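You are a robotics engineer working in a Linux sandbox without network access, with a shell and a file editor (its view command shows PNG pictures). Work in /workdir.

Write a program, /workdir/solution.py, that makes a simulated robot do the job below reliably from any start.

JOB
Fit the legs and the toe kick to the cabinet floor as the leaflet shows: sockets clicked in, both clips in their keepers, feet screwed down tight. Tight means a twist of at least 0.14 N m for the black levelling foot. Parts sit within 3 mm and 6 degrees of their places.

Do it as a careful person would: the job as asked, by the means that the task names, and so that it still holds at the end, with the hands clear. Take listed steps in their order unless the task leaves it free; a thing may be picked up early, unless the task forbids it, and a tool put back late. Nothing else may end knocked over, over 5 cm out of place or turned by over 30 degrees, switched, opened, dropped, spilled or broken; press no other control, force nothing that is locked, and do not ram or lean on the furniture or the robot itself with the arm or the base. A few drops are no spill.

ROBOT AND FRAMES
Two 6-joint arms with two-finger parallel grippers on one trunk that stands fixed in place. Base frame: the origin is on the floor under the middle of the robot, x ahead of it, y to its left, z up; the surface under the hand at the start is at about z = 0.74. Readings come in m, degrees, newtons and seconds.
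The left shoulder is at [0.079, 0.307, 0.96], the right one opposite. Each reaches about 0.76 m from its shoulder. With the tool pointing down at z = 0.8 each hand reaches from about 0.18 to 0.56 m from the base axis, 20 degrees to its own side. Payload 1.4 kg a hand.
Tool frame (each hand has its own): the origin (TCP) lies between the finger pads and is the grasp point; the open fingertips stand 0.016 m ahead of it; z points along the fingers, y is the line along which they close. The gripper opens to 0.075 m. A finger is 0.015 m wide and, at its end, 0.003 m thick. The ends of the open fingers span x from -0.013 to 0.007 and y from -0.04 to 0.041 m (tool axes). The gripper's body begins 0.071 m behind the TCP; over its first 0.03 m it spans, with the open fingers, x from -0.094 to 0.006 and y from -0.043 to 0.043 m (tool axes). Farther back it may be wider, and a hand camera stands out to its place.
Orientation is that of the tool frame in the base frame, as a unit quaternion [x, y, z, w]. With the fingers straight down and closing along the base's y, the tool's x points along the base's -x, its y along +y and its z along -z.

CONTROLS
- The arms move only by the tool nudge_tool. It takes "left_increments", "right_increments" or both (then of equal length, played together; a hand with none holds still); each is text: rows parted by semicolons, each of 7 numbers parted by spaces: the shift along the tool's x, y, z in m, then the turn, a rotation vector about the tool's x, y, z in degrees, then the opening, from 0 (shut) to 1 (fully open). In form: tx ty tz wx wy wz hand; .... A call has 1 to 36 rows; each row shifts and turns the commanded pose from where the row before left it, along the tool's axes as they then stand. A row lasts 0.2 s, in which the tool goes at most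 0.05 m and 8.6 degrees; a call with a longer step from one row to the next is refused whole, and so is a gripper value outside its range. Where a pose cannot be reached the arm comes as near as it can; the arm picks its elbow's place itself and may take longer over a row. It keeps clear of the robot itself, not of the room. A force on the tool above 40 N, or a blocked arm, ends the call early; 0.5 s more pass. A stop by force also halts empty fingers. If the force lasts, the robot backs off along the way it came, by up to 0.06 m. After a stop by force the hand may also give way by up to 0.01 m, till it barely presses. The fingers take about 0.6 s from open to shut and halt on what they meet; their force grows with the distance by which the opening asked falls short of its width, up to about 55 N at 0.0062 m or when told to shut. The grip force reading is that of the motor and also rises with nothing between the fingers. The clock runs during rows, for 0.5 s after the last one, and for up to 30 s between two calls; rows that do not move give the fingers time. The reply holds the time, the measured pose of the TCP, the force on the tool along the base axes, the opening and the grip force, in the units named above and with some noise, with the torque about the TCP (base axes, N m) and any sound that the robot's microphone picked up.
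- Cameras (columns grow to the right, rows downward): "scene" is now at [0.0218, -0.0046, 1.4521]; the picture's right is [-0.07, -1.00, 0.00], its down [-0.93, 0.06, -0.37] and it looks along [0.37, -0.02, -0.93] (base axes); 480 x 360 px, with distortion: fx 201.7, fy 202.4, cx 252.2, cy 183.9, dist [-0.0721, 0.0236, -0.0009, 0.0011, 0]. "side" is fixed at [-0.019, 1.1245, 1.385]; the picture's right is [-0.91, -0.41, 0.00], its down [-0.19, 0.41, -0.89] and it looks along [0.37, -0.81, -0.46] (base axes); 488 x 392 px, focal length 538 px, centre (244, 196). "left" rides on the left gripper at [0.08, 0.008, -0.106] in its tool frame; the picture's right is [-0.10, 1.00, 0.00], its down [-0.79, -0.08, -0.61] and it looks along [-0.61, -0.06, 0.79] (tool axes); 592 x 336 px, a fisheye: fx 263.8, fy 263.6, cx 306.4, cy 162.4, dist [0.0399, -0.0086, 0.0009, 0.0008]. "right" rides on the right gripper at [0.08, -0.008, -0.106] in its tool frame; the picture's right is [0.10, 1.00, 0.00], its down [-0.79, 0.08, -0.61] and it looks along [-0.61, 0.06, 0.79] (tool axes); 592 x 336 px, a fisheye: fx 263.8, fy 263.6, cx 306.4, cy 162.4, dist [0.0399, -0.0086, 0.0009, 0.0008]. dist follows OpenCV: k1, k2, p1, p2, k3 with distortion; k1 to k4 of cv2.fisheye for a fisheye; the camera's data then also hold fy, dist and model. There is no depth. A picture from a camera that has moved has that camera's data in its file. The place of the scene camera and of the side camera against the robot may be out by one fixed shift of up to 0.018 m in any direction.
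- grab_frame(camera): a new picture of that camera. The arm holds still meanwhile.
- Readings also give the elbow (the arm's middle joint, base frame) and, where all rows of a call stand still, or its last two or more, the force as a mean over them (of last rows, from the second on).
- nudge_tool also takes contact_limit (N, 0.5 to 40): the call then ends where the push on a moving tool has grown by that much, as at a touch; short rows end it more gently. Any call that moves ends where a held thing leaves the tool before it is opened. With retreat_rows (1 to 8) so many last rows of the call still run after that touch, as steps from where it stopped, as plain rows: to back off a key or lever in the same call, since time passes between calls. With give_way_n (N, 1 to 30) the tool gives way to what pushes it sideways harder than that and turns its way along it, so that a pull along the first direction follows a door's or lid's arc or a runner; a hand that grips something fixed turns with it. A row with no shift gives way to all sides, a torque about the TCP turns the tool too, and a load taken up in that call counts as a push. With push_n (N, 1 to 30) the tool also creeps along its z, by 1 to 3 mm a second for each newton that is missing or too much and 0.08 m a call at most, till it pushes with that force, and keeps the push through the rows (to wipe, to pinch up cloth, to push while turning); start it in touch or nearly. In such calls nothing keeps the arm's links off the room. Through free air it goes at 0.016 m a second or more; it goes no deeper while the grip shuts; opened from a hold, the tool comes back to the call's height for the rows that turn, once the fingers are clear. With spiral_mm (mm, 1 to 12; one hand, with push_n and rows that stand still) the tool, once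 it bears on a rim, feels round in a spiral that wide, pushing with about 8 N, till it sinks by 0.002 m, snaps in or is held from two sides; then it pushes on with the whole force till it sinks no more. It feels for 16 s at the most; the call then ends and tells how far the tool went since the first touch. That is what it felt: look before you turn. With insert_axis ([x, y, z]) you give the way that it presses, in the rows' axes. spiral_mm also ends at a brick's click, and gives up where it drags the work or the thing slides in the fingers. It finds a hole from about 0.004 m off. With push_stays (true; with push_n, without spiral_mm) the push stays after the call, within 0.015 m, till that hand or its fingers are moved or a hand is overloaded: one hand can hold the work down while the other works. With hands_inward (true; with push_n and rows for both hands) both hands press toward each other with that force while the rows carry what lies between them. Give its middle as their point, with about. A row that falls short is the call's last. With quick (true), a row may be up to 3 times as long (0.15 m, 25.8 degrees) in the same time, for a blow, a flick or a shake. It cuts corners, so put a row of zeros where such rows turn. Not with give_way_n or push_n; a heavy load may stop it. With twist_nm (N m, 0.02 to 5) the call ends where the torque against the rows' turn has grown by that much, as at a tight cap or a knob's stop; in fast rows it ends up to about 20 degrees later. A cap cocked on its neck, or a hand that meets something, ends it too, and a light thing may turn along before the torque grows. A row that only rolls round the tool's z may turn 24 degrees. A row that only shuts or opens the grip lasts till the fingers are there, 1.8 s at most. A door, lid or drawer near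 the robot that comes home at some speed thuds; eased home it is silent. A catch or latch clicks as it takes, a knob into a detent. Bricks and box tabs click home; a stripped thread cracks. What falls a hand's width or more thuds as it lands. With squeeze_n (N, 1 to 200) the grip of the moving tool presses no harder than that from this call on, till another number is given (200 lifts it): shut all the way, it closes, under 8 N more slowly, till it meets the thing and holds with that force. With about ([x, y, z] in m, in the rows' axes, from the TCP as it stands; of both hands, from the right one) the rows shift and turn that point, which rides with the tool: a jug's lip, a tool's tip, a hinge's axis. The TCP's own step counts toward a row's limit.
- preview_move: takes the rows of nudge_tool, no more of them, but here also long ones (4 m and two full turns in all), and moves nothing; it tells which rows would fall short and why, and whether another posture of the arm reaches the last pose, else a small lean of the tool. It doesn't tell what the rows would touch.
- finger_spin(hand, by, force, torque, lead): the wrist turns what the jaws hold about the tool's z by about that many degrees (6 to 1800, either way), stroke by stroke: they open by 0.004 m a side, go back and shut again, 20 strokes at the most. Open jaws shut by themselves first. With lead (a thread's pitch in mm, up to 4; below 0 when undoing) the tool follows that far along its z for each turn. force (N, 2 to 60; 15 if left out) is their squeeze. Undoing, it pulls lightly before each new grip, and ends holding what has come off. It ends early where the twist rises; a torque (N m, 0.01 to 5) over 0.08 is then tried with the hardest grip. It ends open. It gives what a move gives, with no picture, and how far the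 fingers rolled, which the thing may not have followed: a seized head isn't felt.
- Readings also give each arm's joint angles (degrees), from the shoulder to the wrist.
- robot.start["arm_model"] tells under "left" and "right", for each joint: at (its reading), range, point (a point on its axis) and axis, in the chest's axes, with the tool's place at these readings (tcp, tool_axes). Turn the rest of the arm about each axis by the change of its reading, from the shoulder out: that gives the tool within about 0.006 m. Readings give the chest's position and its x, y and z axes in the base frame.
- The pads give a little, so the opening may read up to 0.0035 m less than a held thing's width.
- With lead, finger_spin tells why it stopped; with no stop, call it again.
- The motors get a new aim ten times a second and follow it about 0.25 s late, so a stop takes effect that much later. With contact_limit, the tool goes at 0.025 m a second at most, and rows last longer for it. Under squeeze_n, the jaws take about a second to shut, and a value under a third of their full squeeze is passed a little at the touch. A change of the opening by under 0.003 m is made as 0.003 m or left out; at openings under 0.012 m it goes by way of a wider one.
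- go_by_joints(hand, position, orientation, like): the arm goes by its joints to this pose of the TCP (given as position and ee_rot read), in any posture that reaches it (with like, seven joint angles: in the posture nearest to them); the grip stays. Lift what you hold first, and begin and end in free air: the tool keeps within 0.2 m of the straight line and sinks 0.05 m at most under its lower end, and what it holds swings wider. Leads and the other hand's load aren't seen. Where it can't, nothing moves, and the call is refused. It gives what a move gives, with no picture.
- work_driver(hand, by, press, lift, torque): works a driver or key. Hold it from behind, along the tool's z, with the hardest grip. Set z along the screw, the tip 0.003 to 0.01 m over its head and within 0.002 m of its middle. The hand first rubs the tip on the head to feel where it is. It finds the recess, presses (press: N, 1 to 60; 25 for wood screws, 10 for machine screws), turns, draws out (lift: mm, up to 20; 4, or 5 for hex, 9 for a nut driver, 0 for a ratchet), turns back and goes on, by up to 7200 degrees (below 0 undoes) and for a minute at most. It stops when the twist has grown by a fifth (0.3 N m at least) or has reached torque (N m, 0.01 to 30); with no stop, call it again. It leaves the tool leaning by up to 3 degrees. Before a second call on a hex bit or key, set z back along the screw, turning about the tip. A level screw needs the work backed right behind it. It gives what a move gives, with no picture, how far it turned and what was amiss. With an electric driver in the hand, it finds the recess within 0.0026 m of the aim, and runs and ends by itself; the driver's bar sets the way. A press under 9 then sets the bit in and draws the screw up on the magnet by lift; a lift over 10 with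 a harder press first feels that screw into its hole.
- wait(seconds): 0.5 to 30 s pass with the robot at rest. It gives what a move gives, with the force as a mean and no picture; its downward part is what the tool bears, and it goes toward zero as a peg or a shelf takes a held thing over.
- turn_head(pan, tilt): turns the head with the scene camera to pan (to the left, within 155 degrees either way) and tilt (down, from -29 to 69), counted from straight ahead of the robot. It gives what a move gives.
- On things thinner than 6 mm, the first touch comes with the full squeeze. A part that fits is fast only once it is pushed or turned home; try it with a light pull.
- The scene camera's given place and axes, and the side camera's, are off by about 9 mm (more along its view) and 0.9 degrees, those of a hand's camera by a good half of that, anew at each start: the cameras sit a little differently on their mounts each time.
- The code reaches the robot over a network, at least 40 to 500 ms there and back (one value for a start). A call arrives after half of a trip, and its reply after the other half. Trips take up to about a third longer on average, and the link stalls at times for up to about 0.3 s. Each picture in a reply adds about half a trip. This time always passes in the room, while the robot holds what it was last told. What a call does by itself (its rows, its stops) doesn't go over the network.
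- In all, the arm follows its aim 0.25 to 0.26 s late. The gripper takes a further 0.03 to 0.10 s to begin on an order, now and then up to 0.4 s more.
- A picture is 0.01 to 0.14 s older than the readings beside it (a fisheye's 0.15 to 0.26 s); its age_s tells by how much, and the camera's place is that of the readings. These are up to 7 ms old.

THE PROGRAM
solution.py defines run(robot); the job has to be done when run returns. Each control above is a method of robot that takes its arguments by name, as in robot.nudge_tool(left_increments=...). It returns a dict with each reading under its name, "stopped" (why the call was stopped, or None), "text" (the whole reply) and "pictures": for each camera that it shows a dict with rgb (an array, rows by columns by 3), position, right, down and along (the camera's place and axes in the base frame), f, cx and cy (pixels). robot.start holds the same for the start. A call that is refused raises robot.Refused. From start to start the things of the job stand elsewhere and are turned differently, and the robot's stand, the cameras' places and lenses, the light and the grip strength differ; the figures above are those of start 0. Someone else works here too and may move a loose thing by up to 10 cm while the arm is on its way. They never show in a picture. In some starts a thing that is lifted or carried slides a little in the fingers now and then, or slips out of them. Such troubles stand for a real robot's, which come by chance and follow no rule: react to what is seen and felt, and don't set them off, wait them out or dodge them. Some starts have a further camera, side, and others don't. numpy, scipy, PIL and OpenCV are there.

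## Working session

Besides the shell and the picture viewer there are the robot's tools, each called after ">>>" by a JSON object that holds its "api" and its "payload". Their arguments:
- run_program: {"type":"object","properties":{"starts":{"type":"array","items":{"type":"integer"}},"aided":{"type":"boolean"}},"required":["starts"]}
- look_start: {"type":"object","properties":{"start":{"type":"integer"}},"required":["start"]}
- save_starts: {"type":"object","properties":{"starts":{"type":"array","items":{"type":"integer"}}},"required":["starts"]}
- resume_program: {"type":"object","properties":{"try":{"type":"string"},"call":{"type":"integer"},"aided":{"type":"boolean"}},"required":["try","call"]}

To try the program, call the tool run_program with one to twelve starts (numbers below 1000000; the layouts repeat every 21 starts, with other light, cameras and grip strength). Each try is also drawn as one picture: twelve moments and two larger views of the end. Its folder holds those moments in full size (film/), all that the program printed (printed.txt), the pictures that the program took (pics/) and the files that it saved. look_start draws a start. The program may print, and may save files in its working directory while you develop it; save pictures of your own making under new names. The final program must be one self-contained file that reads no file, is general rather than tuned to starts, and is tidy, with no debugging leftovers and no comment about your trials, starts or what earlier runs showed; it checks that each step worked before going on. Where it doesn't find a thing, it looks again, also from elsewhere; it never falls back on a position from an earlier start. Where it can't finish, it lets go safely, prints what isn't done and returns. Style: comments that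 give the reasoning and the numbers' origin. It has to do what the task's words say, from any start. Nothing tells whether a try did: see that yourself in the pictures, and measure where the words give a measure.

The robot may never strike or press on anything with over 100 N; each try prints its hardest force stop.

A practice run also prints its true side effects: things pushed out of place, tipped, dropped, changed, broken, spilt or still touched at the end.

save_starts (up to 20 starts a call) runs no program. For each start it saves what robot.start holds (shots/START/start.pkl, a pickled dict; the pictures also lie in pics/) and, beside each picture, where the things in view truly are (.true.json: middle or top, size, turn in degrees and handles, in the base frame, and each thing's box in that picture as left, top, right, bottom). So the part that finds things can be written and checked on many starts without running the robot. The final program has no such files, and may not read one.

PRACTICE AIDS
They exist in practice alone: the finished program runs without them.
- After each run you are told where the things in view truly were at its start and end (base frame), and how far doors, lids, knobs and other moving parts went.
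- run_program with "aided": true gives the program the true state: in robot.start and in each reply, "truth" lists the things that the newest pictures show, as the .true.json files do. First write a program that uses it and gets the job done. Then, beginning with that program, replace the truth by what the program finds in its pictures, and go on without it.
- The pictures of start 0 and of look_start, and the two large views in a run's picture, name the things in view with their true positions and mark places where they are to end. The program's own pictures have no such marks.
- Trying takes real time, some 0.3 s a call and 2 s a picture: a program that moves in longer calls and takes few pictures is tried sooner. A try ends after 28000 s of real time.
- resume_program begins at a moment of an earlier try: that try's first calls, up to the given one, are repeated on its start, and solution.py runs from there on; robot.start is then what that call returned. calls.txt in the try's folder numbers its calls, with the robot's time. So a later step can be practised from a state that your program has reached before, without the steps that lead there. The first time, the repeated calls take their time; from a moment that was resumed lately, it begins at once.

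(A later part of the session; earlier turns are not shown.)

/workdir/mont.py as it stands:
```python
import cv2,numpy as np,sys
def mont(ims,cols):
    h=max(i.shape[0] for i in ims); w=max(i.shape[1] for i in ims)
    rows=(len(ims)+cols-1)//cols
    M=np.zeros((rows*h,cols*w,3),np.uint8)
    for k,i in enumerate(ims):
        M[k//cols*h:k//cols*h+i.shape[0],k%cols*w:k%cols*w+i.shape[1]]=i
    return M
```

>>> {"api": "run_program", "payload": {"starts": [182,168,173,169,170,171,172,188], "aided": true}}

```text
start 182: the program ran to its end; ended at 2706 s after 1283 calls; force stops 0; side effects: none; picture: runs/068_start182/film.png
truly, at the start (base frame, m): cabinet floor panel middle [0.525, 0.102, 0.749], turned 85.0 degrees; grey cabinet leg middle [0.599, 0.424, 0.779], turned -3.0 degrees; grey cabinet leg middle [0.626, 0.346, 0.779], turned -67.0 degrees; grey cabinet leg middle [0.312, -0.148, 0.779], turned 110.0 degrees; grey cabinet leg middle [0.49, -0.349, 0.779], turned 51.0 degrees; blue toe kick clip middle [0.804, 0.373, 0.75], turned 98.0 degrees; blue toe kick clip middle [0.697, -0.261, 0.75], turned 129.0 degrees; brown toe kick board middle [0.319, 0.113, 0.782], turned -84.0 degrees; black leg socket middle [0.406, -0.33, 0.756], turned -36.0 degrees; black levelling foot middle [0.387, 0.352, 0.755], turned 163.0 degrees; black leg socket middle [0.781, -0.167, 0.756], turned -1.0 degrees; black levelling foot middle [0.557, 0.572, 0.755], turned 68.0 degrees; black leg socket middle [0.556, -0.393, 0.756], turned 94.0 degrees; black levelling foot middle [0.532, 0.367, 0.755], turned -141.0 degrees; black leg socket middle [0.595, -0.258, 0.758], turned 94.0 degrees; black levelling foot middle [0.406, 0.578,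 0.755], turned 65.0 degrees
truly, at the end (base frame, m): cabinet floor panel middle [0.501, 0.104, 0.749], turned 84.0 degrees; grey cabinet leg middle [0.434, 0.241, 0.803], turned -5.0 degrees; grey cabinet leg middle [0.408, -0.017, 0.803], turned -96.0 degrees; grey cabinet leg middle [0.558, 0.229, 0.803], turned 174.0 degrees; grey cabinet leg middle [0.532, -0.029, 0.803], turned 84.0 degrees; blue toe kick clip middle [0.542, -0.03, 0.79], turned 84.0 degrees; blue toe kick clip middle [0.568, 0.228, 0.79], turned 84.0 degrees; brown toe kick board middle [0.592, 0.096, 0.8], turned 84.0 degrees; black leg socket middle [0.434, 0.242, 0.764], turned 85.0 degrees; black levelling foot middle [0.558, 0.229, 0.843], turned 82.0 degrees; black leg socket middle [0.408, -0.017, 0.764], turned 84.0 degrees; black levelling foot middle [0.408, -0.017, 0.843], turned -14.0 degrees; black leg socket middle [0.558, 0.229, 0.764], turned 84.0 degrees; black levelling foot middle [0.434, 0.241, 0.843], turned 122.0 degrees; black leg socket middle [0.533, -0.03, 0.764], turned 84.0 degrees; black levelling foot middle [0.532, -0.029, 0.843], turned -32.0 degrees
Setback: the clip is not in its place.

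start 168: the program ran to its end; ended at 2638 s after 1422 calls; force stops 0; side effects: none; picture: runs/068_start168/film.png
truly, at the start (base frame, m): cabinet floor panel middle [0.513, -0.071, 0.749], turned -95.0 degrees; grey cabinet leg middle [0.465, 0.269, 0.779], turned -39.0 degrees; grey cabinet leg middle [0.299, 0.234, 0.779], turned -51.0 degrees; grey cabinet leg middle [0.421, -0.478, 0.779], turned -125.0 degrees; grey cabinet leg middle [0.5, -0.436, 0.779], turned -87.0 degrees; blue toe kick clip middle [0.622, 0.221, 0.75], turned 58.0 degrees; blue toe kick clip middle [0.68, -0.411, 0.75], turned 116.0 degrees; brown toe kick board middle [0.307, -0.008, 0.782], turned -93.0 degrees; black leg socket middle [0.352, -0.387, 0.756], turned -14.0 degrees; black levelling foot middle [0.396, 0.426, 0.755], turned -164.0 degrees; black leg socket middle [0.48, -0.335, 0.759], turned -90.0 degrees; black levelling foot middle [0.53, 0.19, 0.755], turned 26.0 degrees; black leg socket middle [0.52, -0.519, 0.756], turned -37.0 degrees; black levelling foot middle [0.507, 0.416, 0.755], turned 15.0 degrees; black leg socket middle [0.785, -0.345, 0.756], turned 161.0 degrees; black levelling foot middle [0.698, 0.061, 0.755], turned 177.0 degrees
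truly, at the end (base frame, m): cabinet floor panel middle [0.512, -0.071, 0.749], turned -94.0 degrees; grey cabinet leg middle [0.602, 0.053, 0.803], turned -94.0 degrees; grey cabinet leg middle [0.477, 0.062, 0.803], turned -5.0 degrees; grey cabinet leg middle [0.582, -0.207, 0.803], turned -95.0 degrees; grey cabinet leg middle [0.457, -0.197, 0.803], turned -94.0 degrees; blue toe kick clip middle [0.466, 0.063, 0.79], turned -94.0 degrees; blue toe kick clip middle [0.446, -0.196, 0.79], turned -95.0 degrees; brown toe kick board middle [0.418, -0.063, 0.8], turned -95.0 degrees; black leg socket middle [0.582, -0.206, 0.764], turned 85.0 degrees; black levelling foot middle [0.582, -0.207, 0.843], turned 101.0 degrees; black leg socket middle [0.602, 0.053, 0.764], turned 85.0 degrees; black levelling foot middle [0.602, 0.053, 0.843], turned -8.0 degrees; black leg socket middle [0.477, 0.062, 0.764], turned -94.0 degrees; black levelling foot middle [0.477, 0.062, 0.843], turned -36.0 degrees; black leg socket middle [0.457, -0.197, 0.764], turned 86.0 degrees; black levelling foot middle [0.457, -0.197, 0.843], turned 85.0 degrees

start 173: the program ran to its end; ended at 860 s after 380 calls; force stops 0; side effects: none; picture: runs/068_start173/film.png
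truly, at the start (base frame, m): cabinet floor panel middle [0.514, 0.037, 0.749], turned -91.0 degrees; grey cabinet leg middle [0.317, 0.207, 0.779], turned 151.0 degrees; grey cabinet leg middle [0.517, 0.341, 0.779], turned -138.0 degrees; grey cabinet leg middle [0.666, -0.434, 0.779], turned -156.0 degrees; grey cabinet leg middle [0.348, -0.379, 0.779], turned -131.0 degrees; blue toe kick clip middle [0.628, 0.34, 0.75], turned 174.0 degrees; blue toe kick clip middle [0.439, -0.329, 0.75], turned -101.0 degrees; brown toe kick board middle [0.308, -0.136, 0.782], turned 96.0 degrees; black leg socket middle [0.689, -0.145, 0.756], turned 125.0 degrees; black levelling foot middle [0.338, 0.321, 0.755], turned 39.0 degrees; black leg socket middle [0.712, -0.312, 0.756], turned -3.0 degrees; black levelling foot middle [0.619, 0.535, 0.755], turned 108.0 degrees; black leg socket middle [0.56, -0.235, 0.759], turned -90.0 degrees; black levelling foot middle [0.565, 0.462, 0.757], turned -22.0 degrees; black leg socket middle [0.793, -0.238, 0.756], turned 17.0 degrees; black levelling foot middle [0.42, 0.323, 0.755], turned -64.0 degrees
truly, at the end (base frame, m): cabinet floor panel middle [0.514, 0.037, 0.749], turned -91.0 degrees; grey cabinet leg middle [0.317, 0.207, 0.779], turned 151.0 degrees; grey cabinet leg middle [0.517, 0.341, 0.779], turned -138.0 degrees; grey cabinet leg middle [0.666, -0.434, 0.779], turned -156.0 degrees; grey cabinet leg middle [0.348, -0.379, 0.779], turned -131.0 degrees; blue toe kick clip middle [0.628, 0.34, 0.75], turned 174.0 degrees; blue toe kick clip middle [0.439, -0.329, 0.75], turned -101.0 degrees; brown toe kick board middle [0.308, -0.136, 0.782], turned 96.0 degrees; black leg socket middle [0.622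, -0.16, 0.768], turned -59.0 degrees; black levelling foot middle [0.338, 0.321, 0.755], turned 39.0 degrees; black leg socket middle [0.501, -0.421, 0.756], turned 45.0 degrees; black levelling foot middle [0.619, 0.535, 0.755], turned 108.0 degrees; black leg socket middle [0.595, 0.166, 0.764], turned 89.0 degrees; black levelling foot middle [0.565, 0.462, 0.757], turned -22.0 degrees; black leg socket middle [0.793, -0.238, 0.756], turned 17.0 degrees; black levelling foot middle [0.462, 0.278, 0.755], turned 72.0 degrees
Setback: the fingers closed to 0.069 m on the socket.
Setback: the socket slipped out of the fingers.
Setback: the fingers closed to 0.000 m on the socket.
Setback: a socket is no longer where it was.
Setback: the socket does not find its seat.
Setback: there is no way to put the foot aside.
Setback: there is no way to put the foot aside.
ld,*a,**k))
                                                          ~^^^^^^^^^^^^
  File "solution.py", line 2885, in _
    if Dev.troubles>=MAX_TROUBLES: raise TooMany('too many troubles')
                                   ^^^^^^^^^^^^^^^^^^^^^^^^^^^^^^^^^^
<run_path>.TooMany: too many troubles

start 169: the program ran to its end; ended at 2341 s after 1179 calls; force stops 0; side effects: none; picture: runs/068_start169/film.png
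truly, at the start (base frame, m): cabinet floor panel middle [0.448, 0.055, 0.749], turned -86.0 degrees; grey cabinet leg middle [0.625, 0.315, 0.779], turned 93.0 degrees; grey cabinet leg middle [0.684, 0.356, 0.779], turned -36.0 degrees; grey cabinet leg middle [0.249, -0.212, 0.779], turned 28.0 degrees; grey cabinet leg middle [0.732, -0.266, 0.779], turned -26.0 degrees; blue toe kick clip middle [0.666, 0.449, 0.75], turned 136.0 degrees; blue toe kick clip middle [0.479, -0.377, 0.75], turned 39.0 degrees; brown toe kick board middle [0.255, 0.093, 0.782], turned -90.0 degrees; black leg socket middle [0.343, -0.361, 0.756], turned 103.0 degrees; black levelling foot middle [0.536, 0.352, 0.755], turned -11.0 degrees; black leg socket middle [0.536, -0.304, 0.756], turned 176.0 degrees; black levelling foot middle [0.364, 0.329, 0.755], turned 173.0 degrees; black leg socket middle [0.629, -0.11, 0.756], turned -97.0 degrees; black levelling foot middle [0.639, 0.06, 0.755], turned 21.0 degrees; black leg socket middle [0.663, -0.225, 0.756], turned 75.0 degrees; black levelling foot middle [0.417, 0.456, 0.757], turned -26.0 degrees
truly, at the end (base frame, m): cabinet floor panel middle [0.448, 0.055, 0.749], turned -86.0 degrees; grey cabinet leg middle [0.519, 0.19, 0.803], turned 94.0 degrees; grey cabinet leg middle [0.411, -0.078, 0.803], turned -86.0 degrees; grey cabinet leg middle [0.536, -0.069, 0.803], turned 93.0 degrees; grey cabinet leg middle [0.394, 0.181, 0.803], turned 94.0 degrees; blue toe kick clip middle [0.383, 0.181, 0.79], turned -85.0 degrees; blue toe kick clip middle [0.401, -0.079, 0.79], turned -85.0 degrees; brown toe kick board middle [0.354, 0.047, 0.8], turned -86.0 degrees; black leg socket middle [0.519, 0.19, 0.764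], turned 94.0 degrees; black levelling foot middle [0.411, -0.078, 0.843], turned 37.0 degrees; black leg socket middle [0.536, -0.07, 0.764], turned -86.0 degrees; black levelling foot middle [0.536, -0.069, 0.843], turned -168.0 degrees; black leg socket middle [0.411, -0.078, 0.764], turned -86.0 degrees; black levelling foot middle [0.394, 0.181, 0.843], turned -6.0 degrees; black leg socket middle [0.394, 0.182, 0.764], turned 94.0 degrees; black levelling foot middle [0.519, 0.19, 0.843], turned -143.0 degrees

start 170: the program ran to its end; ended at 2312 s after 1036 calls; force stops 0; side effects: none; picture: runs/068_start170/film.png
truly, at the start (base frame, m): cabinet floor panel middle [0.414, 0.094, 0.749], turned 90.0 degrees; grey cabinet leg middle [0.682, 0.429, 0.779], turned -175.0 degrees; grey cabinet leg middle [0.472, 0.36, 0.779], turned -69.0 degrees; grey cabinet leg middle [0.424, -0.32, 0.779], turned 102.0 degrees; grey cabinet leg middle [0.489, -0.42, 0.779], turned 33.0 degrees; blue toe kick clip middle [0.587, 0.375, 0.75], turned 59.0 degrees; blue toe kick clip middle [0.653, -0.342, 0.75], turned 116.0 degrees; brown toe kick board middle [0.217, 0.145, 0.782], turned -80.0 degrees; black leg socket middle [0.321, -0.304, 0.756], turned -179.0 degrees; black levelling foot middle [0.334, 0.355, 0.755], turned -46.0 degrees; black leg socket middle [0.227, -0.268, 0.756], turned 96.0 degrees; black levelling foot middle [0.419, 0.575, 0.755], turned -105.0 degrees; black leg socket middle [0.208, -0.102, 0.756], turned 68.0 degrees; black levelling foot middle [0.247, 0.508, 0.757], turned -140.0 degrees; black leg socket middle [0.584, -0.051, 0.756], turned -82.0 degrees; black levelling foot middle [0.372, 0.467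, 0.76], turned -162.0 degrees
truly, at the end (base frame, m): cabinet floor panel middle [0.414, 0.094, 0.749], turned 90.0 degrees; grey cabinet leg middle [0.334, 0.224, 0.803], turned 90.0 degrees; grey cabinet leg middle [0.458, 0.224, 0.803], turned -90.0 degrees; grey cabinet leg middle [0.459, -0.036, 0.803], turned 179.0 degrees; grey cabinet leg middle [0.334, -0.036, 0.803], turned 90.0 degrees; blue toe kick clip middle [0.47, -0.036, 0.79], turned 90.0 degrees; blue toe kick clip middle [0.47, 0.223, 0.79], turned 91.0 degrees; brown toe kick board middle [0.509, 0.094, 0.8], turned 90.0 degrees; black leg socket middle [0.459, -0.036, 0.764], turned -90.0 degrees; black levelling foot middle [0.334, -0.036, 0.843], turned -46.0 degrees; black leg socket middle [0.334, -0.036, 0.764], turned 90.0 degrees; black levelling foot middle [0.459, -0.036, 0.843], turned 166.0 degrees; black leg socket middle [0.459, 0.224, 0.764], turned 90.0 degrees; black levelling foot middle [0.334, 0.224, 0.843], turned 161.0 degrees; black leg socket middle [0.334, 0.224, 0.764], turned -90.0 degrees; black levelling foot middle [0.458, 0.224, 0.843], turned -161.0 degrees
Setback: the clip is not in its place.
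Setback: the clip's tongue does not go into its keeper.

start 171: the program ran to its end; ended at 2699 s after 1194 calls; force stops 0; side effects: none; picture: runs/068_start171/film.png
truly, at the start (base frame, m): cabinet floor panel middle [0.46, 0.04, 0.749], turned -90.0 degrees; grey cabinet leg middle [0.554, 0.307, 0.779], turned 77.0 degrees; grey cabinet leg middle [0.638, 0.191, 0.779], turned -94.0 degrees; grey cabinet leg middle [0.382, -0.33, 0.779], turned -45.0 degrees; grey cabinet leg middle [0.525, -0.431, 0.779], turned 146.0 degrees; blue toe kick clip middle [0.649, 0.358, 0.75], turned -92.0 degrees; blue toe kick clip middle [0.502, -0.347, 0.75], turned 95.0 degrees; brown toe kick board middle [0.256, 0.048, 0.782], turned 82.0 degrees; black leg socket middle [0.288, -0.215, 0.756], turned 146.0 degrees; black levelling foot middle [0.269, 0.315, 0.755], turned 24.0 degrees; black leg socket middle [0.716, -0.294, 0.756], turned 66.0 degrees; black levelling foot middle [0.437, 0.541, 0.755], turned 172.0 degrees; black leg socket middle [0.51, -0.235, 0.759], turned -90.0 degrees; black levelling foot middle [0.62, 0.5, 0.755], turned 180.0 degrees; black leg socket middle [0.59, -0.235, 0.759], turned -90.0 degrees; black levelling foot middle [0.375, 0.312, 0.755], turned -97.0 degrees
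truly, at the end (base frame, m): cabinet floor panel middle [0.46, 0.04, 0.749], turned -90.0 degrees; grey cabinet leg middle [0.54, 0.17, 0.803], turned 88.0 degrees; grey cabinet leg middle [0.415, -0.09, 0.803], turned -180.0 degrees; grey cabinet leg middle [0.54, -0.09, 0.803], turned 0.0 degrees; grey cabinet leg middle [0.415, 0.17, 0.803], turned 178.0 degrees; blue toe kick clip middle [0.404, -0.091, 0.79], turned -89.0 degrees; blue toe kick clip middle [0.404, 0.17, 0.79], turned -89.0 degrees; brown toe kick board middle [0.366, 0.038, 0.8], turned -90.0 degrees; black leg socket middle [0.54, 0.17, 0.764], turned -90.0 degrees; black levelling foot middle [0.415, 0.17, 0.843], turned 52.0 degrees; black leg socket middle [0.415, -0.09, 0.764], turned 90.0 degrees; black levelling foot middle [0.54, 0.17, 0.843], turned 110.0 degrees; black leg socket middle [0.54, -0.09, 0.764], turned -90.0 degrees; black levelling foot middle [0.415, -0.09, 0.843], turned 149.0 degrees; black leg socket middle [0.415, 0.17, 0.764], turned -90.0 degrees; black levelling foot middle [0.54, -0.09, 0.843], turned -53.0 degrees
Setback: a clip is no longer where it was.
Setback: as the foot sits in the fingers, it cannot be fitted.

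start 172: the program ran to its end; ended at 2409 s after 1151 calls; force stops 0; side effects: none; picture: runs/068_start172/film.png
truly, at the start (base frame, m): cabinet floor panel middle [0.47, -0.078, 0.749], turned -92.0 degrees; grey cabinet leg middle [0.342, 0.158, 0.779], turned 172.0 degrees; grey cabinet leg middle [0.415, 0.426, 0.779], turned -68.0 degrees; grey cabinet leg middle [0.285, -0.37, 0.779], turned -99.0 degrees; grey cabinet leg middle [0.736, -0.221, 0.779], turned -172.0 degrees; blue toe kick clip middle [0.622, 0.169, 0.75], turned -58.0 degrees; blue toe kick clip middle [0.506, -0.489, 0.75], turned -89.0 degrees; brown toe kick board middle [0.264, 0.043, 0.782], turned 81.0 degrees; black leg socket middle [0.384, -0.51, 0.756], turned -84.0 degrees; black levelling foot middle [0.388, 0.363, 0.755], turned -83.0 degrees; black leg socket middle [0.51, -0.564, 0.756], turned 163.0 degrees; black levelling foot middle [0.471, 0.208, 0.755], turned -146.0 degrees; black leg socket middle [0.274, -0.21, 0.756], turned 54.0 degrees; black levelling foot middle [0.58, 0.429, 0.755], turned 70.0 degrees; black leg socket middle [0.6, -0.388, 0.756], turned -165.0 degrees; black levelling foot middle [0.379, 0.216, 0.755], turned 177.0 degrees
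truly, at the end (base frame, m): cabinet floor panel middle [0.47, -0.078, 0.749], turned -92.0 degrees; grey cabinet leg middle [0.429, 0.053, 0.803], turned 178.0 degrees; grey cabinet leg middle [0.554, 0.05, 0.803], turned -92.0 degrees; grey cabinet leg middle [0.545, -0.211, 0.803], turned -91.0 degrees; grey cabinet leg middle [0.42, -0.206, 0.803], turned -91.0 degrees; blue toe kick clip middle [0.409, -0.207, 0.79], turned -90.0 degrees; blue toe kick clip middle [0.418, 0.054, 0.79], turned -91.0 degrees; brown toe kick board middle [0.376, -0.076, 0.8], turned -92.0 degrees; black leg socket middle [0.554, 0.049, 0.764], turned -92.0 degrees; black levelling foot middle [0.429, 0.053, 0.843], turned -39.0 degrees; black leg socket middle [0.545, -0.211, 0.764], turned -92.0 degrees; black levelling foot middle [0.554, 0.05, 0.843], turned -177.0 degrees; black leg socket middle [0.429, 0.053, 0.764], turned 88.0 degrees; black levelling foot middle [0.42, -0.206, 0.843], turned -67.0 degrees; black leg socket middle [0.42, -0.206, 0.764], turned -92.0 degrees; black levelling foot middle [0.545, -0.211, 0.843], turned 162.0 degrees
Setback: a socket is no longer where it was.

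start 188: the program ran to its end; ended at 2568 s after 1204 calls; force stops 0; side effects: none; picture: runs/068_start188/film.png
truly, at the start (base frame, m): cabinet floor panel middle [0.541, -0.022, 0.749], turned 92.0 degrees; grey cabinet leg middle [0.608, 0.3, 0.779], turned 86.0 degrees; grey cabinet leg middle [0.38, 0.072, 0.779], turned 17.0 degrees; grey cabinet leg middle [0.283, -0.195, 0.779], turned -81.0 degrees; grey cabinet leg middle [0.464, -0.384, 0.779], turned -31.0 degrees; blue toe kick clip middle [0.437, 0.237, 0.75], turned 117.0 degrees; blue toe kick clip middle [0.278, -0.354, 0.75], turned -67.0 degrees; brown toe kick board middle [0.302, 0.067, 0.782], turned -88.0 degrees; black leg socket middle [0.254, -0.442, 0.756], turned -70.0 degrees; black levelling foot middle [0.475, 0.441, 0.755], turned -5.0 degrees; black leg socket middle [0.594, -0.373, 0.756], turned -48.0 degrees; black levelling foot middle [0.348, 0.443, 0.755], turned 112.0 degrees; black leg socket middle [0.374, -0.209, 0.758], turned 96.0 degrees; black levelling foot middle [0.271, 0.308, 0.755], turned 103.0 degrees; black leg socket middle [0.521, -0.475, 0.756], turned 30.0 degrees; black levelling foot middle [0.615, 0.441, 0.755], turned 114.0 degrees
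truly, at the end (base frame, m): cabinet floor panel middle [0.509, -0.023, 0.749], turned 91.0 degrees; grey cabinet leg middle [0.427, 0.106, 0.803], turned 91.0 degrees; grey cabinet leg middle [0.552, 0.107, 0.803], turned 1.0 degrees; grey cabinet leg middle [0.43, -0.154, 0.803], turned 1.0 degrees; grey cabinet leg middle [0.555, -0.153, 0.803], turned 1.0 degrees; blue toe kick clip middle [0.562, 0.108, 0.79], turned 91.0 degrees; blue toe kick clip middle [0.565, -0.153, 0.79], turned 91.0 degrees; brown toe kick board middle [0.601, -0.023, 0.8], turned 91.0 degrees; black leg socket middle [0.427, 0.106, 0.764], turned -89.0 degrees; black levelling foot middle [0.552, 0.107, 0.843], turned -94.0 degrees; black leg socket middle [0.552, 0.108, 0.764], turned -89.0 degrees; black levelling foot middle [0.43, -0.154, 0.843], turned -22.0 degrees; black leg socket middle [0.43, -0.154, 0.764], turned 91.0 degrees; black levelling foot middle [0.427, 0.106, 0.843], turned 73.0 degrees; black leg socket middle [0.555, -0.152, 0.764], turned 91.0 degrees; black levelling foot middle [0.555, -0.153, 0.843], turned 39.0 degrees
Setback: the clip is not in its place.
```

```bash
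cd /workdir && cat g.sh && W=230 N=200 ./g.sh 068_start173 'plan|TROUBLE|STEP|grasped|== |call .* nudge' | cut -c1-260 | head -90
```

```text
#!/bin/bash
# g.sh [run] [pattern]: marked lines of the newest (or given) run
r=${1:-$(ls runs | sort | tail -1)}
for d in runs/$r*; do echo "== $d"; grep -E "${2:->>|call [0-9]+ [nfw]|Trace|Error|Trouble|CHECK}" $d/log.txt | sed 's/  */ /g; s/\[ /[/g; s/ \]/]/g' | cut -c1-${W:-200} | tail -${N:-150}; done
== runs/068_start173
 105 == survey panel err [-1.4 -0.3 -0.3] 0.5 15 [] toe kick [-1 2 2] y0 t0/0 d0.37; leg [-2 3 0] y2 t0/0 d0.40; socket [-3 0 1] y0 t0/0 d0.40; socket [0 3 -1] y-0 t0/0 d0.33; socket [-4 1 0] y0 t1/0 d0.41; leg [0 1 0] y25 t0/0 d0
 106 == STEP socket [594. 166.] call 39 t103 cpu24
 109 plan socket [560 -234 759] right c8.6 g11 w0.0 lean15 room14 roll-9 -> lean15 room20 roll-12 [320 100 751] STAGE 3.1s
 121 plan socket [561 -234 758] right c8.6 g11 w0.0 lean15 room13 roll-9 -> lean15 room20 roll-12 [320 100 751] STAGE 4.1s
 126 >> grasped socket w41.0 call 52
 135 plan socket [321 99 755] left c3.2 g12 w0.0 lean23 room15 roll-103 -> lean22 room15 roll14 [594 166 758] final 0.2s
 144 plan socket [321 99 757] left c3.3 g12 w0.0 lean24 room15 roll-103 -> lean22 room15 roll13 [594 167 758] final 0.2s
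 147 >> grasped socket w41.0 call 72
 180 call 98 nudge_tool {} heard: snap
 184 == result socket True [-0. 0. 0.] [0. 0. 0.] TRUE [0.3 -0.2 0.5] y-0 t0
 184 == STEP socket [592. -93.] call 103 t241 cpu32
 187 plan socket [686 -145 757] right c14.8 g15 w0.0 lean45 room6 roll16 -> lean45 room23 roll13 [500 -440 751] STAGE 2.6s
 196 plan socket [691 -142 754] right c15.6 g16 w0.0 lean52 room11 roll14 -> lean52 room20 roll12 [500 -440 751] STAGE 0.8s
 202 !! TROUBLE the fingers closed to 0.069 m on the socket call 117 pic 21 attempt step fit_socket bring carry_out grasp close_on
 205 == STEP socket [592. -94.] call 121 t290 cpu37
 206 plan socket [712 -309 755] right c15.2 g54 w0.3 lean45 room5 roll-4 -> lean45 room28 roll61 [500 -420 751] STAGE 0.7s
 213 plan socket [686 -154 756] right c12.9 g47 w0.3 lean32 room10 roll106 -> lean8 room26 roll-56 [380 -480 751] STAGE 0.4s
 218 plan socket [681 -149 757] right c12.0 g47 w0.3 lean32 room12 roll105 -> lean8 room26 roll-56 [380 -480 751] STAGE 0.3s
 221 >> grasped socket w41.4 call 134
 234 plan socket [380 -479 752] right c4.6 g13 w0.0 lean31 room20 roll26 -> lean30 room11 roll-22 [592 -94 758] final 0.0s
 240 plan socket [384 -480 758] right c4.6 g13 w0.0 lean30 room20 roll26 -> lean30 room11 roll-22 [592 -94 758] final 0.1s
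 242 >> grasped socket w41.0 call 153
 248 call 157 nudge_tool {} stopped in row 5 (right hand): the held thing left the tool; the commanded pose is now the measured one
 248 !! TROUBLE the socket slipped out of the fingers call 157 pic 27 attempt step fit_socket enter line_up settle come_again send
 257 == STEP socket [592. -94.] call 163 t388 cpu47
 257 plan socket [577 -154 779] right c14.8 g48 w0.3 lean33 room26 roll68 -> lean0 room18 roll-69 [480 -440 751] STAGE 0.4s
 262 plan socket [577 -154 779] right c14.8 g48 w0.3 lean33 room26 roll68 -> lean0 room18 roll-69 [480 -440 751] STAGE 0.4s
 268 plan socket [579 -154 775] right c15.0 g48 w0.3 lean34 room25 roll67 -> lean0 room18 roll-70 [480 -440 751] STAGE 0.6s
 273 plan socket [579 -154 775] right c14.8 g48 w0.3 lean34 room25 roll67 -> lean0 room18 roll-69 [480 -440 751] STAGE 0.5s
 276 !! TROUBLE the fingers closed to 0.000 m on the socket call 177 pic 32 attempt step fit_socket bring carry_out grasp close_on
 284 == STEP socket [591. -94.] call 183 t437 cpu56
 284 plan foot [604 -145 777] right c3.3 g27 w0.0 lean27 room19 roll98 -> lean22 room22 roll62 [520 -320 740] STAGE 0.2s
 290 plan foot [415 323 761] left c1.8 g24 w0.0 lean0 room30 roll-4 -> lean0 room27 roll43 [460 280 740] STAGE 0.2s
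 297 plan foot [417 324 757] left c0.9 g24 w0.0 lean0 room30 roll-4 -> lean0 room27 roll44 [460 280 740] STAGE 0.2s
 300 >> grasped foot w46.7 call 196
 310 plan socket [609 -148 768] right c9.0 g13 w0.0 lean36 room19 roll1 -> lean30 room12 roll-22 [591 -94 758] final 0.0s
 318 plan socket [609 -148 768] right c9.0 g13 w0.0 lean36 room19 roll1 -> lean30 room11 roll-22 [591 -94 758] final 0.0s
 324 plan socket [609 -148 768] right c9.0 g13 w0.0 lean36 room19 roll1 -> lean30 room11 roll-22 [591 -94 758] final 0.0s
 329 !! TROUBLE a socket is no longer where it was call 218 pic 40 attempt step fit_socket bring approach
 338 == STEP socket [591. -93.] call 223 t532 cpu70
 338 plan foot [604 -141 778] right c3.5 g22 w0.0 lean33 room19 roll-46 -> lean15 room21 roll96 [520 -320 740] STAGE 0.2s
 343 plan foot [604 -141 778] right c3.5 g22 w0.0 lean33 room19 roll-46 -> lean15 room21 roll96 [520 -320 740] STAGE 0.2s
 347 plan foot [459 279 757] left c2.7 g24 w0.0 lean1 room26 roll-37 -> lean0 room26 roll44 [460 280 740] STAGE 0.2s
 353 plan foot [459 281 757] left c0.8 g24 w0.0 lean0 room26 roll-37 -> lean0 room26 roll44 [460 280 740] STAGE 0.2s
 358 >> grasped foot w46.7 call 242
 367 plan socket [709 -310 757] right c22.7 g54 w0.3 lean45 room7 roll-3 -> lean45 room28 roll62 [500 -420 751] STAGE 0.4s
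 375 plan socket [714 -313 756] right c23.8 g55 w0.3 lean52 room13 roll-4 -> lean52 room30 roll61 [500 -420 751] STAGE 0.3s
 380 >> grasped socket w41.0 call 263
 392 plan socket [500 -416 751] right c12.5 g13 w0.0 lean31 room30 roll-32 -> lean30 room11 roll-23 [591 -93 758] final 0.0s
 395 plan socket [504 -415 756] right c12.6 g13 w0.0 lean30 room30 roll-32 -> lean30 room11 roll-23 [591 -93 758] final 0.0s
 398 >> grasped socket w41.0 call 283
 499 !! TROUBLE the socket does not find its seat call 357 pic 58 attempt step fit_socket enter
 517 plan socket [161 -518 980] right c3.9 g0 w0.0 lean30 room30 roll-33 -> lean30 room30 roll-33 [500 -420 751] STAGE 0.2s
 531 == STEP socket [591. -93.] call 378 t854 cpu90
 532 !! TROUBLE there is no way to put the foot aside call 378 pic 62 attempt step fit_socket bring put_aside approach plan plan_aside cheapest
 534 == STEP socket [591. -93.] call 380 t860 cpu92
 536 !! TROUBLE there is no way to put the foot aside call 380 pic 63 attempt step fit_socket bring put_aside approach plan plan_aside cheapest
 checkpoint(S); log('== STEP',kind.name,np.round((S.panel@seat)[:2,3]*1000),'call',Dev.calls,'t%.0f'%Dev.t,'cpu%.0f'%_time.process_time()); old(S,kind,seat)
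 self.carry_out(self.approach(plan))
 move = plan()
 File "solution.py", line 2226, in plan
 return self.plan_aside(min(self.loose(thing.kind), key=lambda t: norm(t.middle - thing.middle)))
 File "solution.py", line 2839, in _planned
 File "solution.py", line 1953, in plan_aside
 if Dev.troubles>=MAX_TROUBLES: raise TooMany('too many troubles')
```

View /workdir/runs/068_start173/film.png

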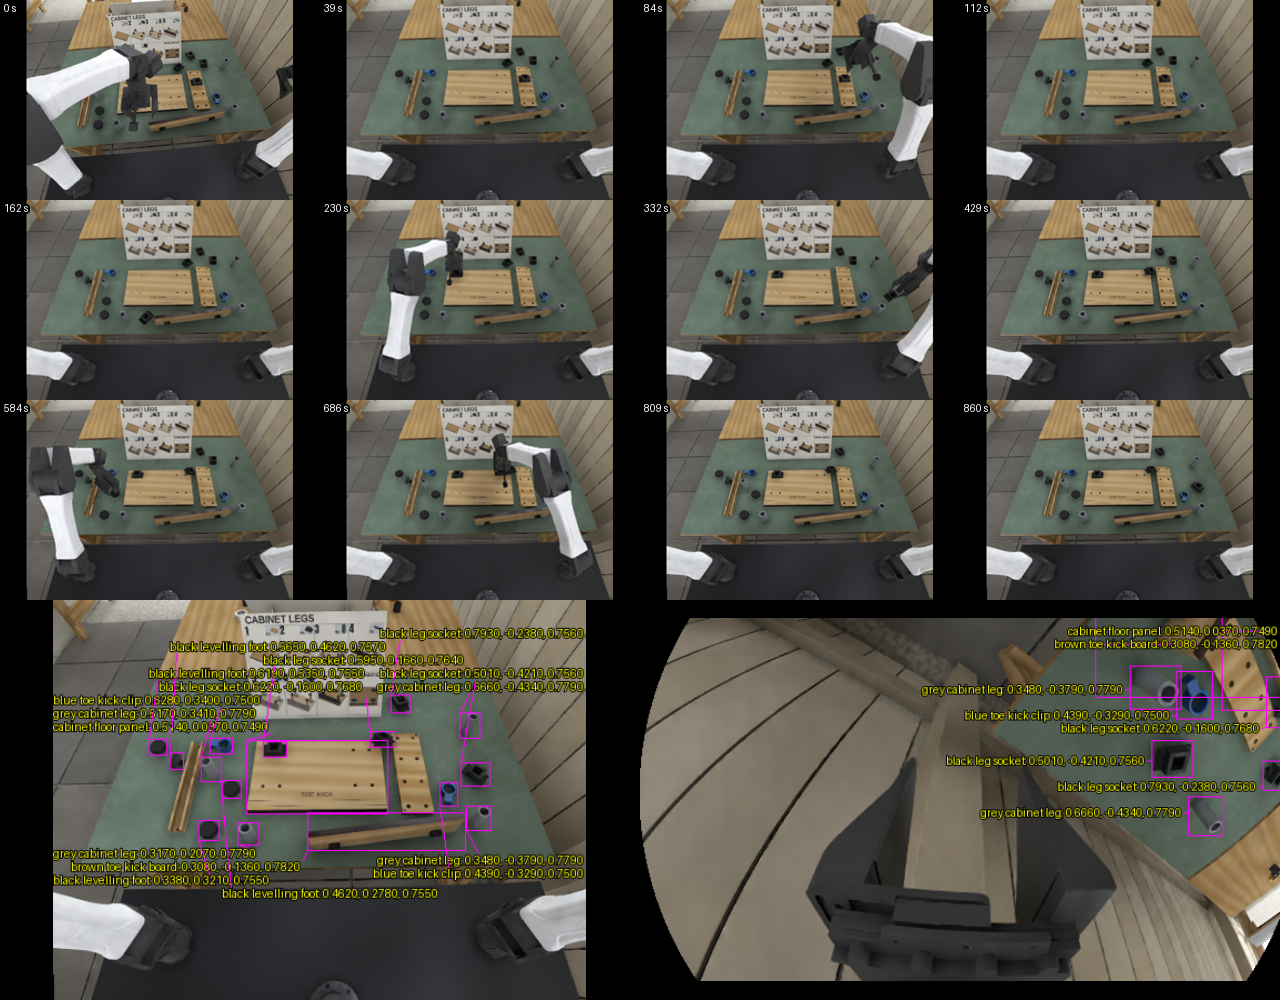

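```bash
cd /workdir && awk '/call 157 nudge/,/grasped socket w41.0 call 263/' runs/068_start173/log.txt | sed 's/  */ /g; s/\[ /[/g; s/ \]/]/g' | grep -v -E 'settle|learn|CHECK' | cut -c1-190 | head -90; cat rv.py
```

```text
 248 call 157 nudge_tool {} stopped in row 5 (right hand): the held thing left the tool; the commanded pose is now the measured one
 252 picture 28 scene call 160
 255 picture 29 right call 163
 256 see True q0.75 s0.74 n104 c0.87 [-4.8 0.8 0.4] [0.1 -0.7 0.8] socket [0 1 0] y1 t0/0 d0.41
 256 see True q0.69 s0.69 n65 c0.84 [-2.1 0.6 1.4] [-0.9 0. -1.] leg [-3 3 1] y-3 t1/0 d0.43
 257 add socket [-9 -2 13] y-14 t33/23 d0.29
 257 == STEP socket [592. -94.] call 163 t388 cpu47
 257 plan socket [577 -154 779] right c14.8 g48 w0.3 lean33 room26 roll68 -> lean0 room18 roll-69 [480 -440 751] STAGE 0.4s
 260 picture 30 right call 166
 262 see False q0.39 s0.38 n110 c0.76 [0. 0. 0.] [0. 0. 0.] socket [-9 -2 13] y-14 t33/23 d0.29
 262 plan socket [577 -154 779] right c14.8 g48 w0.3 lean33 room26 roll68 -> lean0 room18 roll-69 [480 -440 751] STAGE 0.4s
 265 picture 31 right call 169
 266 see False q0.43 s0.43 n96 c0.78 [0. 0. 0.] [0. 0. 0.] socket [-9 -2 13] y-14 t33/23 d0.29
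 266 see True q0.76 s0.76 n112 c0.87 [-2.5 0.8 0.7] [0.2 0.3 -0.1] socket [-3 1 0] y0 t0/0 d0.37
 266 see True q0.66 s0.66 n67 c0.83 [-0.4 1.6 0.1] [-1.2 -0.2 1.7] leg [-5 5 1] y-1 t1/0 d0.40
 267 add socket [-7 -2 9] y-15 t34/23 d0.26
 268 plan socket [579 -154 775] right c15.0 g48 w0.3 lean34 room25 roll67 -> lean0 room18 roll-70 [480 -440 751] STAGE 0.6s
 270 picture 32 right call 172
 271 see False q0.38 s0.36 n108 c0.79 [0. 0. 0.] [0. 0. 0.] socket [-7 -2 9] y-15 t34/23 d0.26
 272 see False q0.39 s0.37 n109 c0.78 [0. 0. 0.] [0. 0. 0.] socket [-7 -2 9] y-15 t34/23 d0.26
 273 plan socket [579 -154 775] right c14.8 g48 w0.3 lean34 room25 roll67 -> lean0 room18 roll-69 [480 -440 751] STAGE 0.5s
 276 !! TROUBLE the fingers closed to 0.000 m on the socket call 177 pic 32 attempt step fit_socket bring carry_out grasp close_on
 279 picture 33 scene call 180
 282 picture 34 right call 183
 283 see True q0.75 s0.75 n104 c0.85 [-1.2 0.4 1.3] [0.2 0.1 0.] socket [-4 2 2] y0 t0/0 d0.39
 283 see True q0.69 s0.69 n69 c0.83 [-1.1 -0.8 0.8] [-0.8 0. -1.] leg [-5 5 2] y-2 t1/0 d0.41
 284 see False q0.29 s0.29 n23 c0.82 [0. -0. 0.] [0. 0. 0.] foot!=socket [-8 6 11] y0 t45/24 d0.91
 284 == STEP socket [591. -94.] call 183 t437 cpu56
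 284 plan foot [604 -145 777] right c3.3 g27 w0.0 lean27 room19 roll98 -> lean22 room22 roll62 [520 -320 740] STAGE 0.2s
 287 picture 35 right call 186
 290 add socket [-3 3 2] y-2 t6/24 d0.21
 290 plan foot [415 323 761] left c1.8 g24 w0.0 lean0 room30 roll-4 -> lean0 room27 roll43 [460 280 740] STAGE 0.2s
 295 picture 36 left call 190
 297 add foot [-3 1 2] y0 t1/0 d0.20
 297 plan foot [417 324 757] left c0.9 g24 w0.0 lean0 room30 roll-4 -> lean0 room27 roll44 [460 280 740] STAGE 0.2s
 300 >> grasped foot w46.7 call 196
 303 picture 37 left call 199
 303 see True q0.79 s0.79 n102 c0.94 [1.3 0.4 -0.6] [0.1 -1.1 0.] foot [-3 -1 2] y0 t1/0 d0.16
 303 >> watch 37 q0.79 [-115.2 -9.3 -65.] [1.1 1. 0.7] TRUE [-116.4 -7.9 -66.9] y-3 t0
 309 >> lower 780.0:1.5 779.1:1.4 776.8:1.0 774.2:1.9 773.4:4.1 773.0:7.3 [-111.4 -12.6 -86.3] [-0.8 -0.3 1.9]
 310 plan socket [609 -148 768] right c9.0 g13 w0.0 lean36 room19 roll1 -> lean30 room12 roll-22 [591 -94 758] final 0.0s
 315 picture 38 right call 212
 316 see False q0.22 s0.20 n69 c0.79 [0. 0. 0.] [0. 0. 0.] socket [-3 3 2] y-2 t6/24 d0.21
 316 see True q0.71 s0.71 n141 c0.87 [1.3 -0. -1.3] [-0.3 0.1 -0.7] socket [-2 2 1] y-0 t0/0 d0.29
 316 see True q0.69 s0.68 n104 c0.84 [-1.4 2.5 0.1] [-0.5 -1.3 -0.5] socket [-1 0 -1] y0 t0/0 d0.35
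 318 see False q0.39 s0.36 n120 c0.81 [0. 0. 0.] [0. 0. 0.] socket [-3 3 2] y-2 t6/24 d0.21
 318 plan socket [609 -148 768] right c9.0 g13 w0.0 lean36 room19 roll1 -> lean30 room11 roll-22 [591 -94 758] final 0.0s
 321 picture 39 right call 215
 321 see False q0.28 s0.25 n65 c0.77 [0. 0. 0.] [0. 0. 0.] socket [-3 3 2] y-2 t6/24 d0.21
 321 see True q0.76 s0.76 n118 c0.87 [-0.8 -0.6 0.8] [0.1 -0.1 0.3] socket [-3 1 1] y0 t0/0 d0.35
 321 see True q0.62 s0.62 n45 c0.84 [-0.3 0.4 0.1] [0.3 -0.5 -1.1] leg [-6 4 2] y-3 t1/0 d0.37
 321 see True q0.69 s0.69 n74 c0.84 [-1.8 -0.2 0.7] [-0.3 0.3 -0.8] socket [-3 0 0] y-1 t1/0 d0.40
 324 see False q0.43 s0.41 n100 c0.80 [0. 0. 0.] [0. 0. 0.] socket [-3 3 2] y-2 t6/24 d0.21
 324 plan socket [609 -148 768] right c9.0 g13 w0.0 lean36 room19 roll1 -> lean30 room11 roll-22 [591 -94 758] final 0.0s
 326 picture 40 right call 218
 327 see False q0.22 s0.21 n66 c0.75 [0. 0. 0.] [0. 0. 0.] socket [-3 3 2] y-2 t6/24 d0.21
 327 see True q0.73 s0.72 n141 c0.88 [1.5 -0. -1.2] [-0.1 -0. -0.2] socket [-2 1 0] y-0 t0/0 d0.29
 327 see True q0.70 s0.69 n104 c0.86 [0.5 0.4 -0.3] [0.2 -0.2 0.5] socket [-3 0 0] y-0 t0/0 d0.34
 329 see False q0.37 s0.35 n114 c0.81 [0. 0. 0.] [0. 0. 0.] socket [-3 3 2] y-2 t6/24 d0.21
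 329 !! TROUBLE a socket is no longer where it was call 218 pic 40 attempt step fit_socket bring approach
 332 picture 41 scene call 220
 336 picture 42 right call 223
 336 see True q0.76 s0.76 n104 c0.85 [-1.5 0.6 1.4] [0.3 -0.1 0.4] socket [-3 2 2] y0 t0/0 d0.39
 336 see True q0.68 s0.68 n68 c0.82 [0.6 -0.4 -0.] [-0.6 0.1 -0.8] leg [-6 5 2] y-4 t1/0 d0.42
 338 see False q0.32 s0.31 n26 c0.83 [-0. 0. 0.] [0. 0. 0.] foot!=socket [-8 10 12] y0 t45/24 d0.91
 338 == STEP socket [591. -93.] call 223 t532 cpu70
 338 plan foot [604 -141 778] right c3.5 g22 w0.0 lean33 room19 roll-46 -> lean15 room21 roll96 [520 -320 740] STAGE 0.2s
 340 picture 43 right call 226
 340 see True q0.72 s0.72 n102 c0.84 [-0.6 -0. 0.1] [0. 0.3 -0.3] socket [-3 0 0] y-0 t0/0 d0.38
 342 see False q0.27 s0.27 n32 c0.83 [-0. 0. 0.] [0. 0. 0.] foot!=socket [-8 10 12] y0 t45/24 d0.59
 343 plan foot [604 -141 778] right c3.5 g22 w0.0 lean33 room19 roll-46 -> lean15 room21 roll96 [520 -320 740] STAGE 0.2s
 345 picture 44 right call 229
 345 see True q0.76 s0.76 n114 c0.85 [0.1 0.1 -0.1] [-0.2 0. -0.1] socket [-3 2 1] y0 t0/0 d0.36
 345 see True q0.65 s0.65 n64 c0.83 [1.3 -0.9 -0.9] [-0.2 -0.1 1.] leg [-4 4 1] y-3 t0/0 d0.39
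 345 see True q0.67 s0.67 n70 c0.85 [-0.5 0.7 0.6] [-0.3 0. 0.1] socket [-4 1 1] y-0 t1/0 d0.41
 346 see False q0.31 s0.30 n26 c0.83 [-0. 0. 0.] [0. 0. 0.] foot!=socket [-8 10 12] y0 t45/24 d0.59
 347 plan foot [459 279 757] left c2.7 g24 w0.0 lean1 room26 roll-37 -> lean0 room26 roll44 [460 280 740] STAGE 0.2s
 351 picture 45 left call 233
 351 see True q0.71 s0.71 n87 c0.86 [2.2 1.4 -0.4] [-0.7 -0.5 0.] foot [-2 2 2] y0 t1/0 d0.20
 351 see True q0.69 s0.68 n100 c0.84 [0.5 0.2 0.3] [-0.2 1.1 2.2] leg [0 2 0] y1 t1/0 d0.25
 351 see True q0.68 s0.67 n101 c0.94 [0.6 -1.3 0.8] [-0.1 -0.1 -0.] clip [-2 0 1] y1 t0/0 d0.28
 352 add leg [-1 1 -1] y-0 t1/0 d0.21
 353 plan foot [459 281 757] left c0.8 g24 w0.0 lean0 room26 roll-37 -> lean0 room26 roll44 [460 280 740] STAGE 0.2s
 358 >> grasped foot w46.7 call 242
 361 picture 46 left call 245
 361 see True q0.77 s0.77 n99 c0.94 [0.5 -2. -0.6] [-1.9 -0.5 -0.1] foot [-3 0 1] y0 t2/1 d0.16
 361 >> watch 46 q0.77 [-113.3 -12.3 -65.7] [0.6 1.8 0.1] TRUE [-113.3 -10.9 -66.9] y-4 t1
 366 >> lower 778.8:0.2 777.0:0.7 775.3:0.9 773.9:3.0 773.4:7.8 [-109.9 -11.1 -87.2] [-0. -0.4 1.9]
 367 plan socket [709 -310 757] right c22.7 g54 w0.3 lean45 room7 roll-3 -> lean45 room28 roll62 [500 -420 751] STAGE 0.4s
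 372 picture 47 right call 257
# replay helper: scene + view of picture n of a run
import sys,os,glob
os.environ['OMP_NUM_THREADS']='1'
from mont import mont
_src=open('/workdir/core.py').read(); _h=open('/workdir/hooks.py').read()
_h=_h.replace("_LOG=open('log.txt','w',buffering=1)","import sys; _LOG=sys.stdout").replace("_ST=int(_os.getcwd().split('start')[-1].split('_')[0])","_ST=0")
_h=_h.replace("@wrap(Scene,'picture')\n","")
exec(compile(_src,'core.py','exec')); exec(compile(_h,'hooks.py','exec'))
class Fake:
    start={f'{n}_{k}':v for n in SIDES for k,v in(('position',[0,0,0]),('ee_rot',[0,0,0,1]),('joint angles',[0]*7),('gripper_width',0),('ft_torque',[0]*3),('force',[0]*3))}
    start['pictures']={n:dict(right=[1,0,0],down=[0,1,0],along=[0,0,1],position=[0,0,0]) for n in SIDES}
    def grab_frame(s,camera): return {'pictures':{camera:s.pic}}
def rdir(run): return glob.glob(f'/workdir/runs/{run}*')[0] if not os.path.isdir(f'/workdir/runs/{run}') else f'/workdir/runs/{run}'
def replay(run,n,cls=None):
    d=undump(rdir(run)+'/v%03d.gz'%n); f=Fake(); f.pic=d['pic']; S=(cls or globals().get("Job",Planner))(f); restore(S,d['state'])
    if os.path.exists(rdir(run)+'/survey.gz'):
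        s=undump(rdir(run)+'/survey.gz'); S.mat,S.fixed=s['mat'],s['fixed']
    for a in S.arms.values(): a.call=lambda *a,**k:None; a.mount=inverse(a.read_pose)@camera_pose(d['pic'])
    S.calibration.moved=lambda *a:None
    Dev.truth=d['truth']; Dev.scene=S
    return S,S.picture(d['name'])
def label(im,t): cv2.putText(im,str(t),(4,16),0,0.55,(0,255,255),2); return im
if __name__=='__main__':
    run=sys.argv[1]; ims=[]; s=float(os.environ.get('S',1.3)); raw=os.environ.get('RAW')
    for n in sys.argv[2:]:
        S,v=replay(run,int(n))
        if not raw and v.name in SIDES:
            log=lambda *a:None
            S.see_panel(v)
            for t in S.things:
                if t.holder is S.arms[v.name]: S.see(v,t,spread(2,3))
        im=draw(v,[] if raw=='2' else S.bodies(v),s)
        if os.environ.get('CROP'):
            x,y,w,h=[int(float(a)*s) for a in os.environ['CROP'].split(',')]; im=np.ascontiguousarray(im[y:y+h,x:x+w])
        ims.append(label(im,n))
    cv2.imwrite('/workdir/tmp/a.png',mont(ims,int(os.environ.get('C',2))))
```

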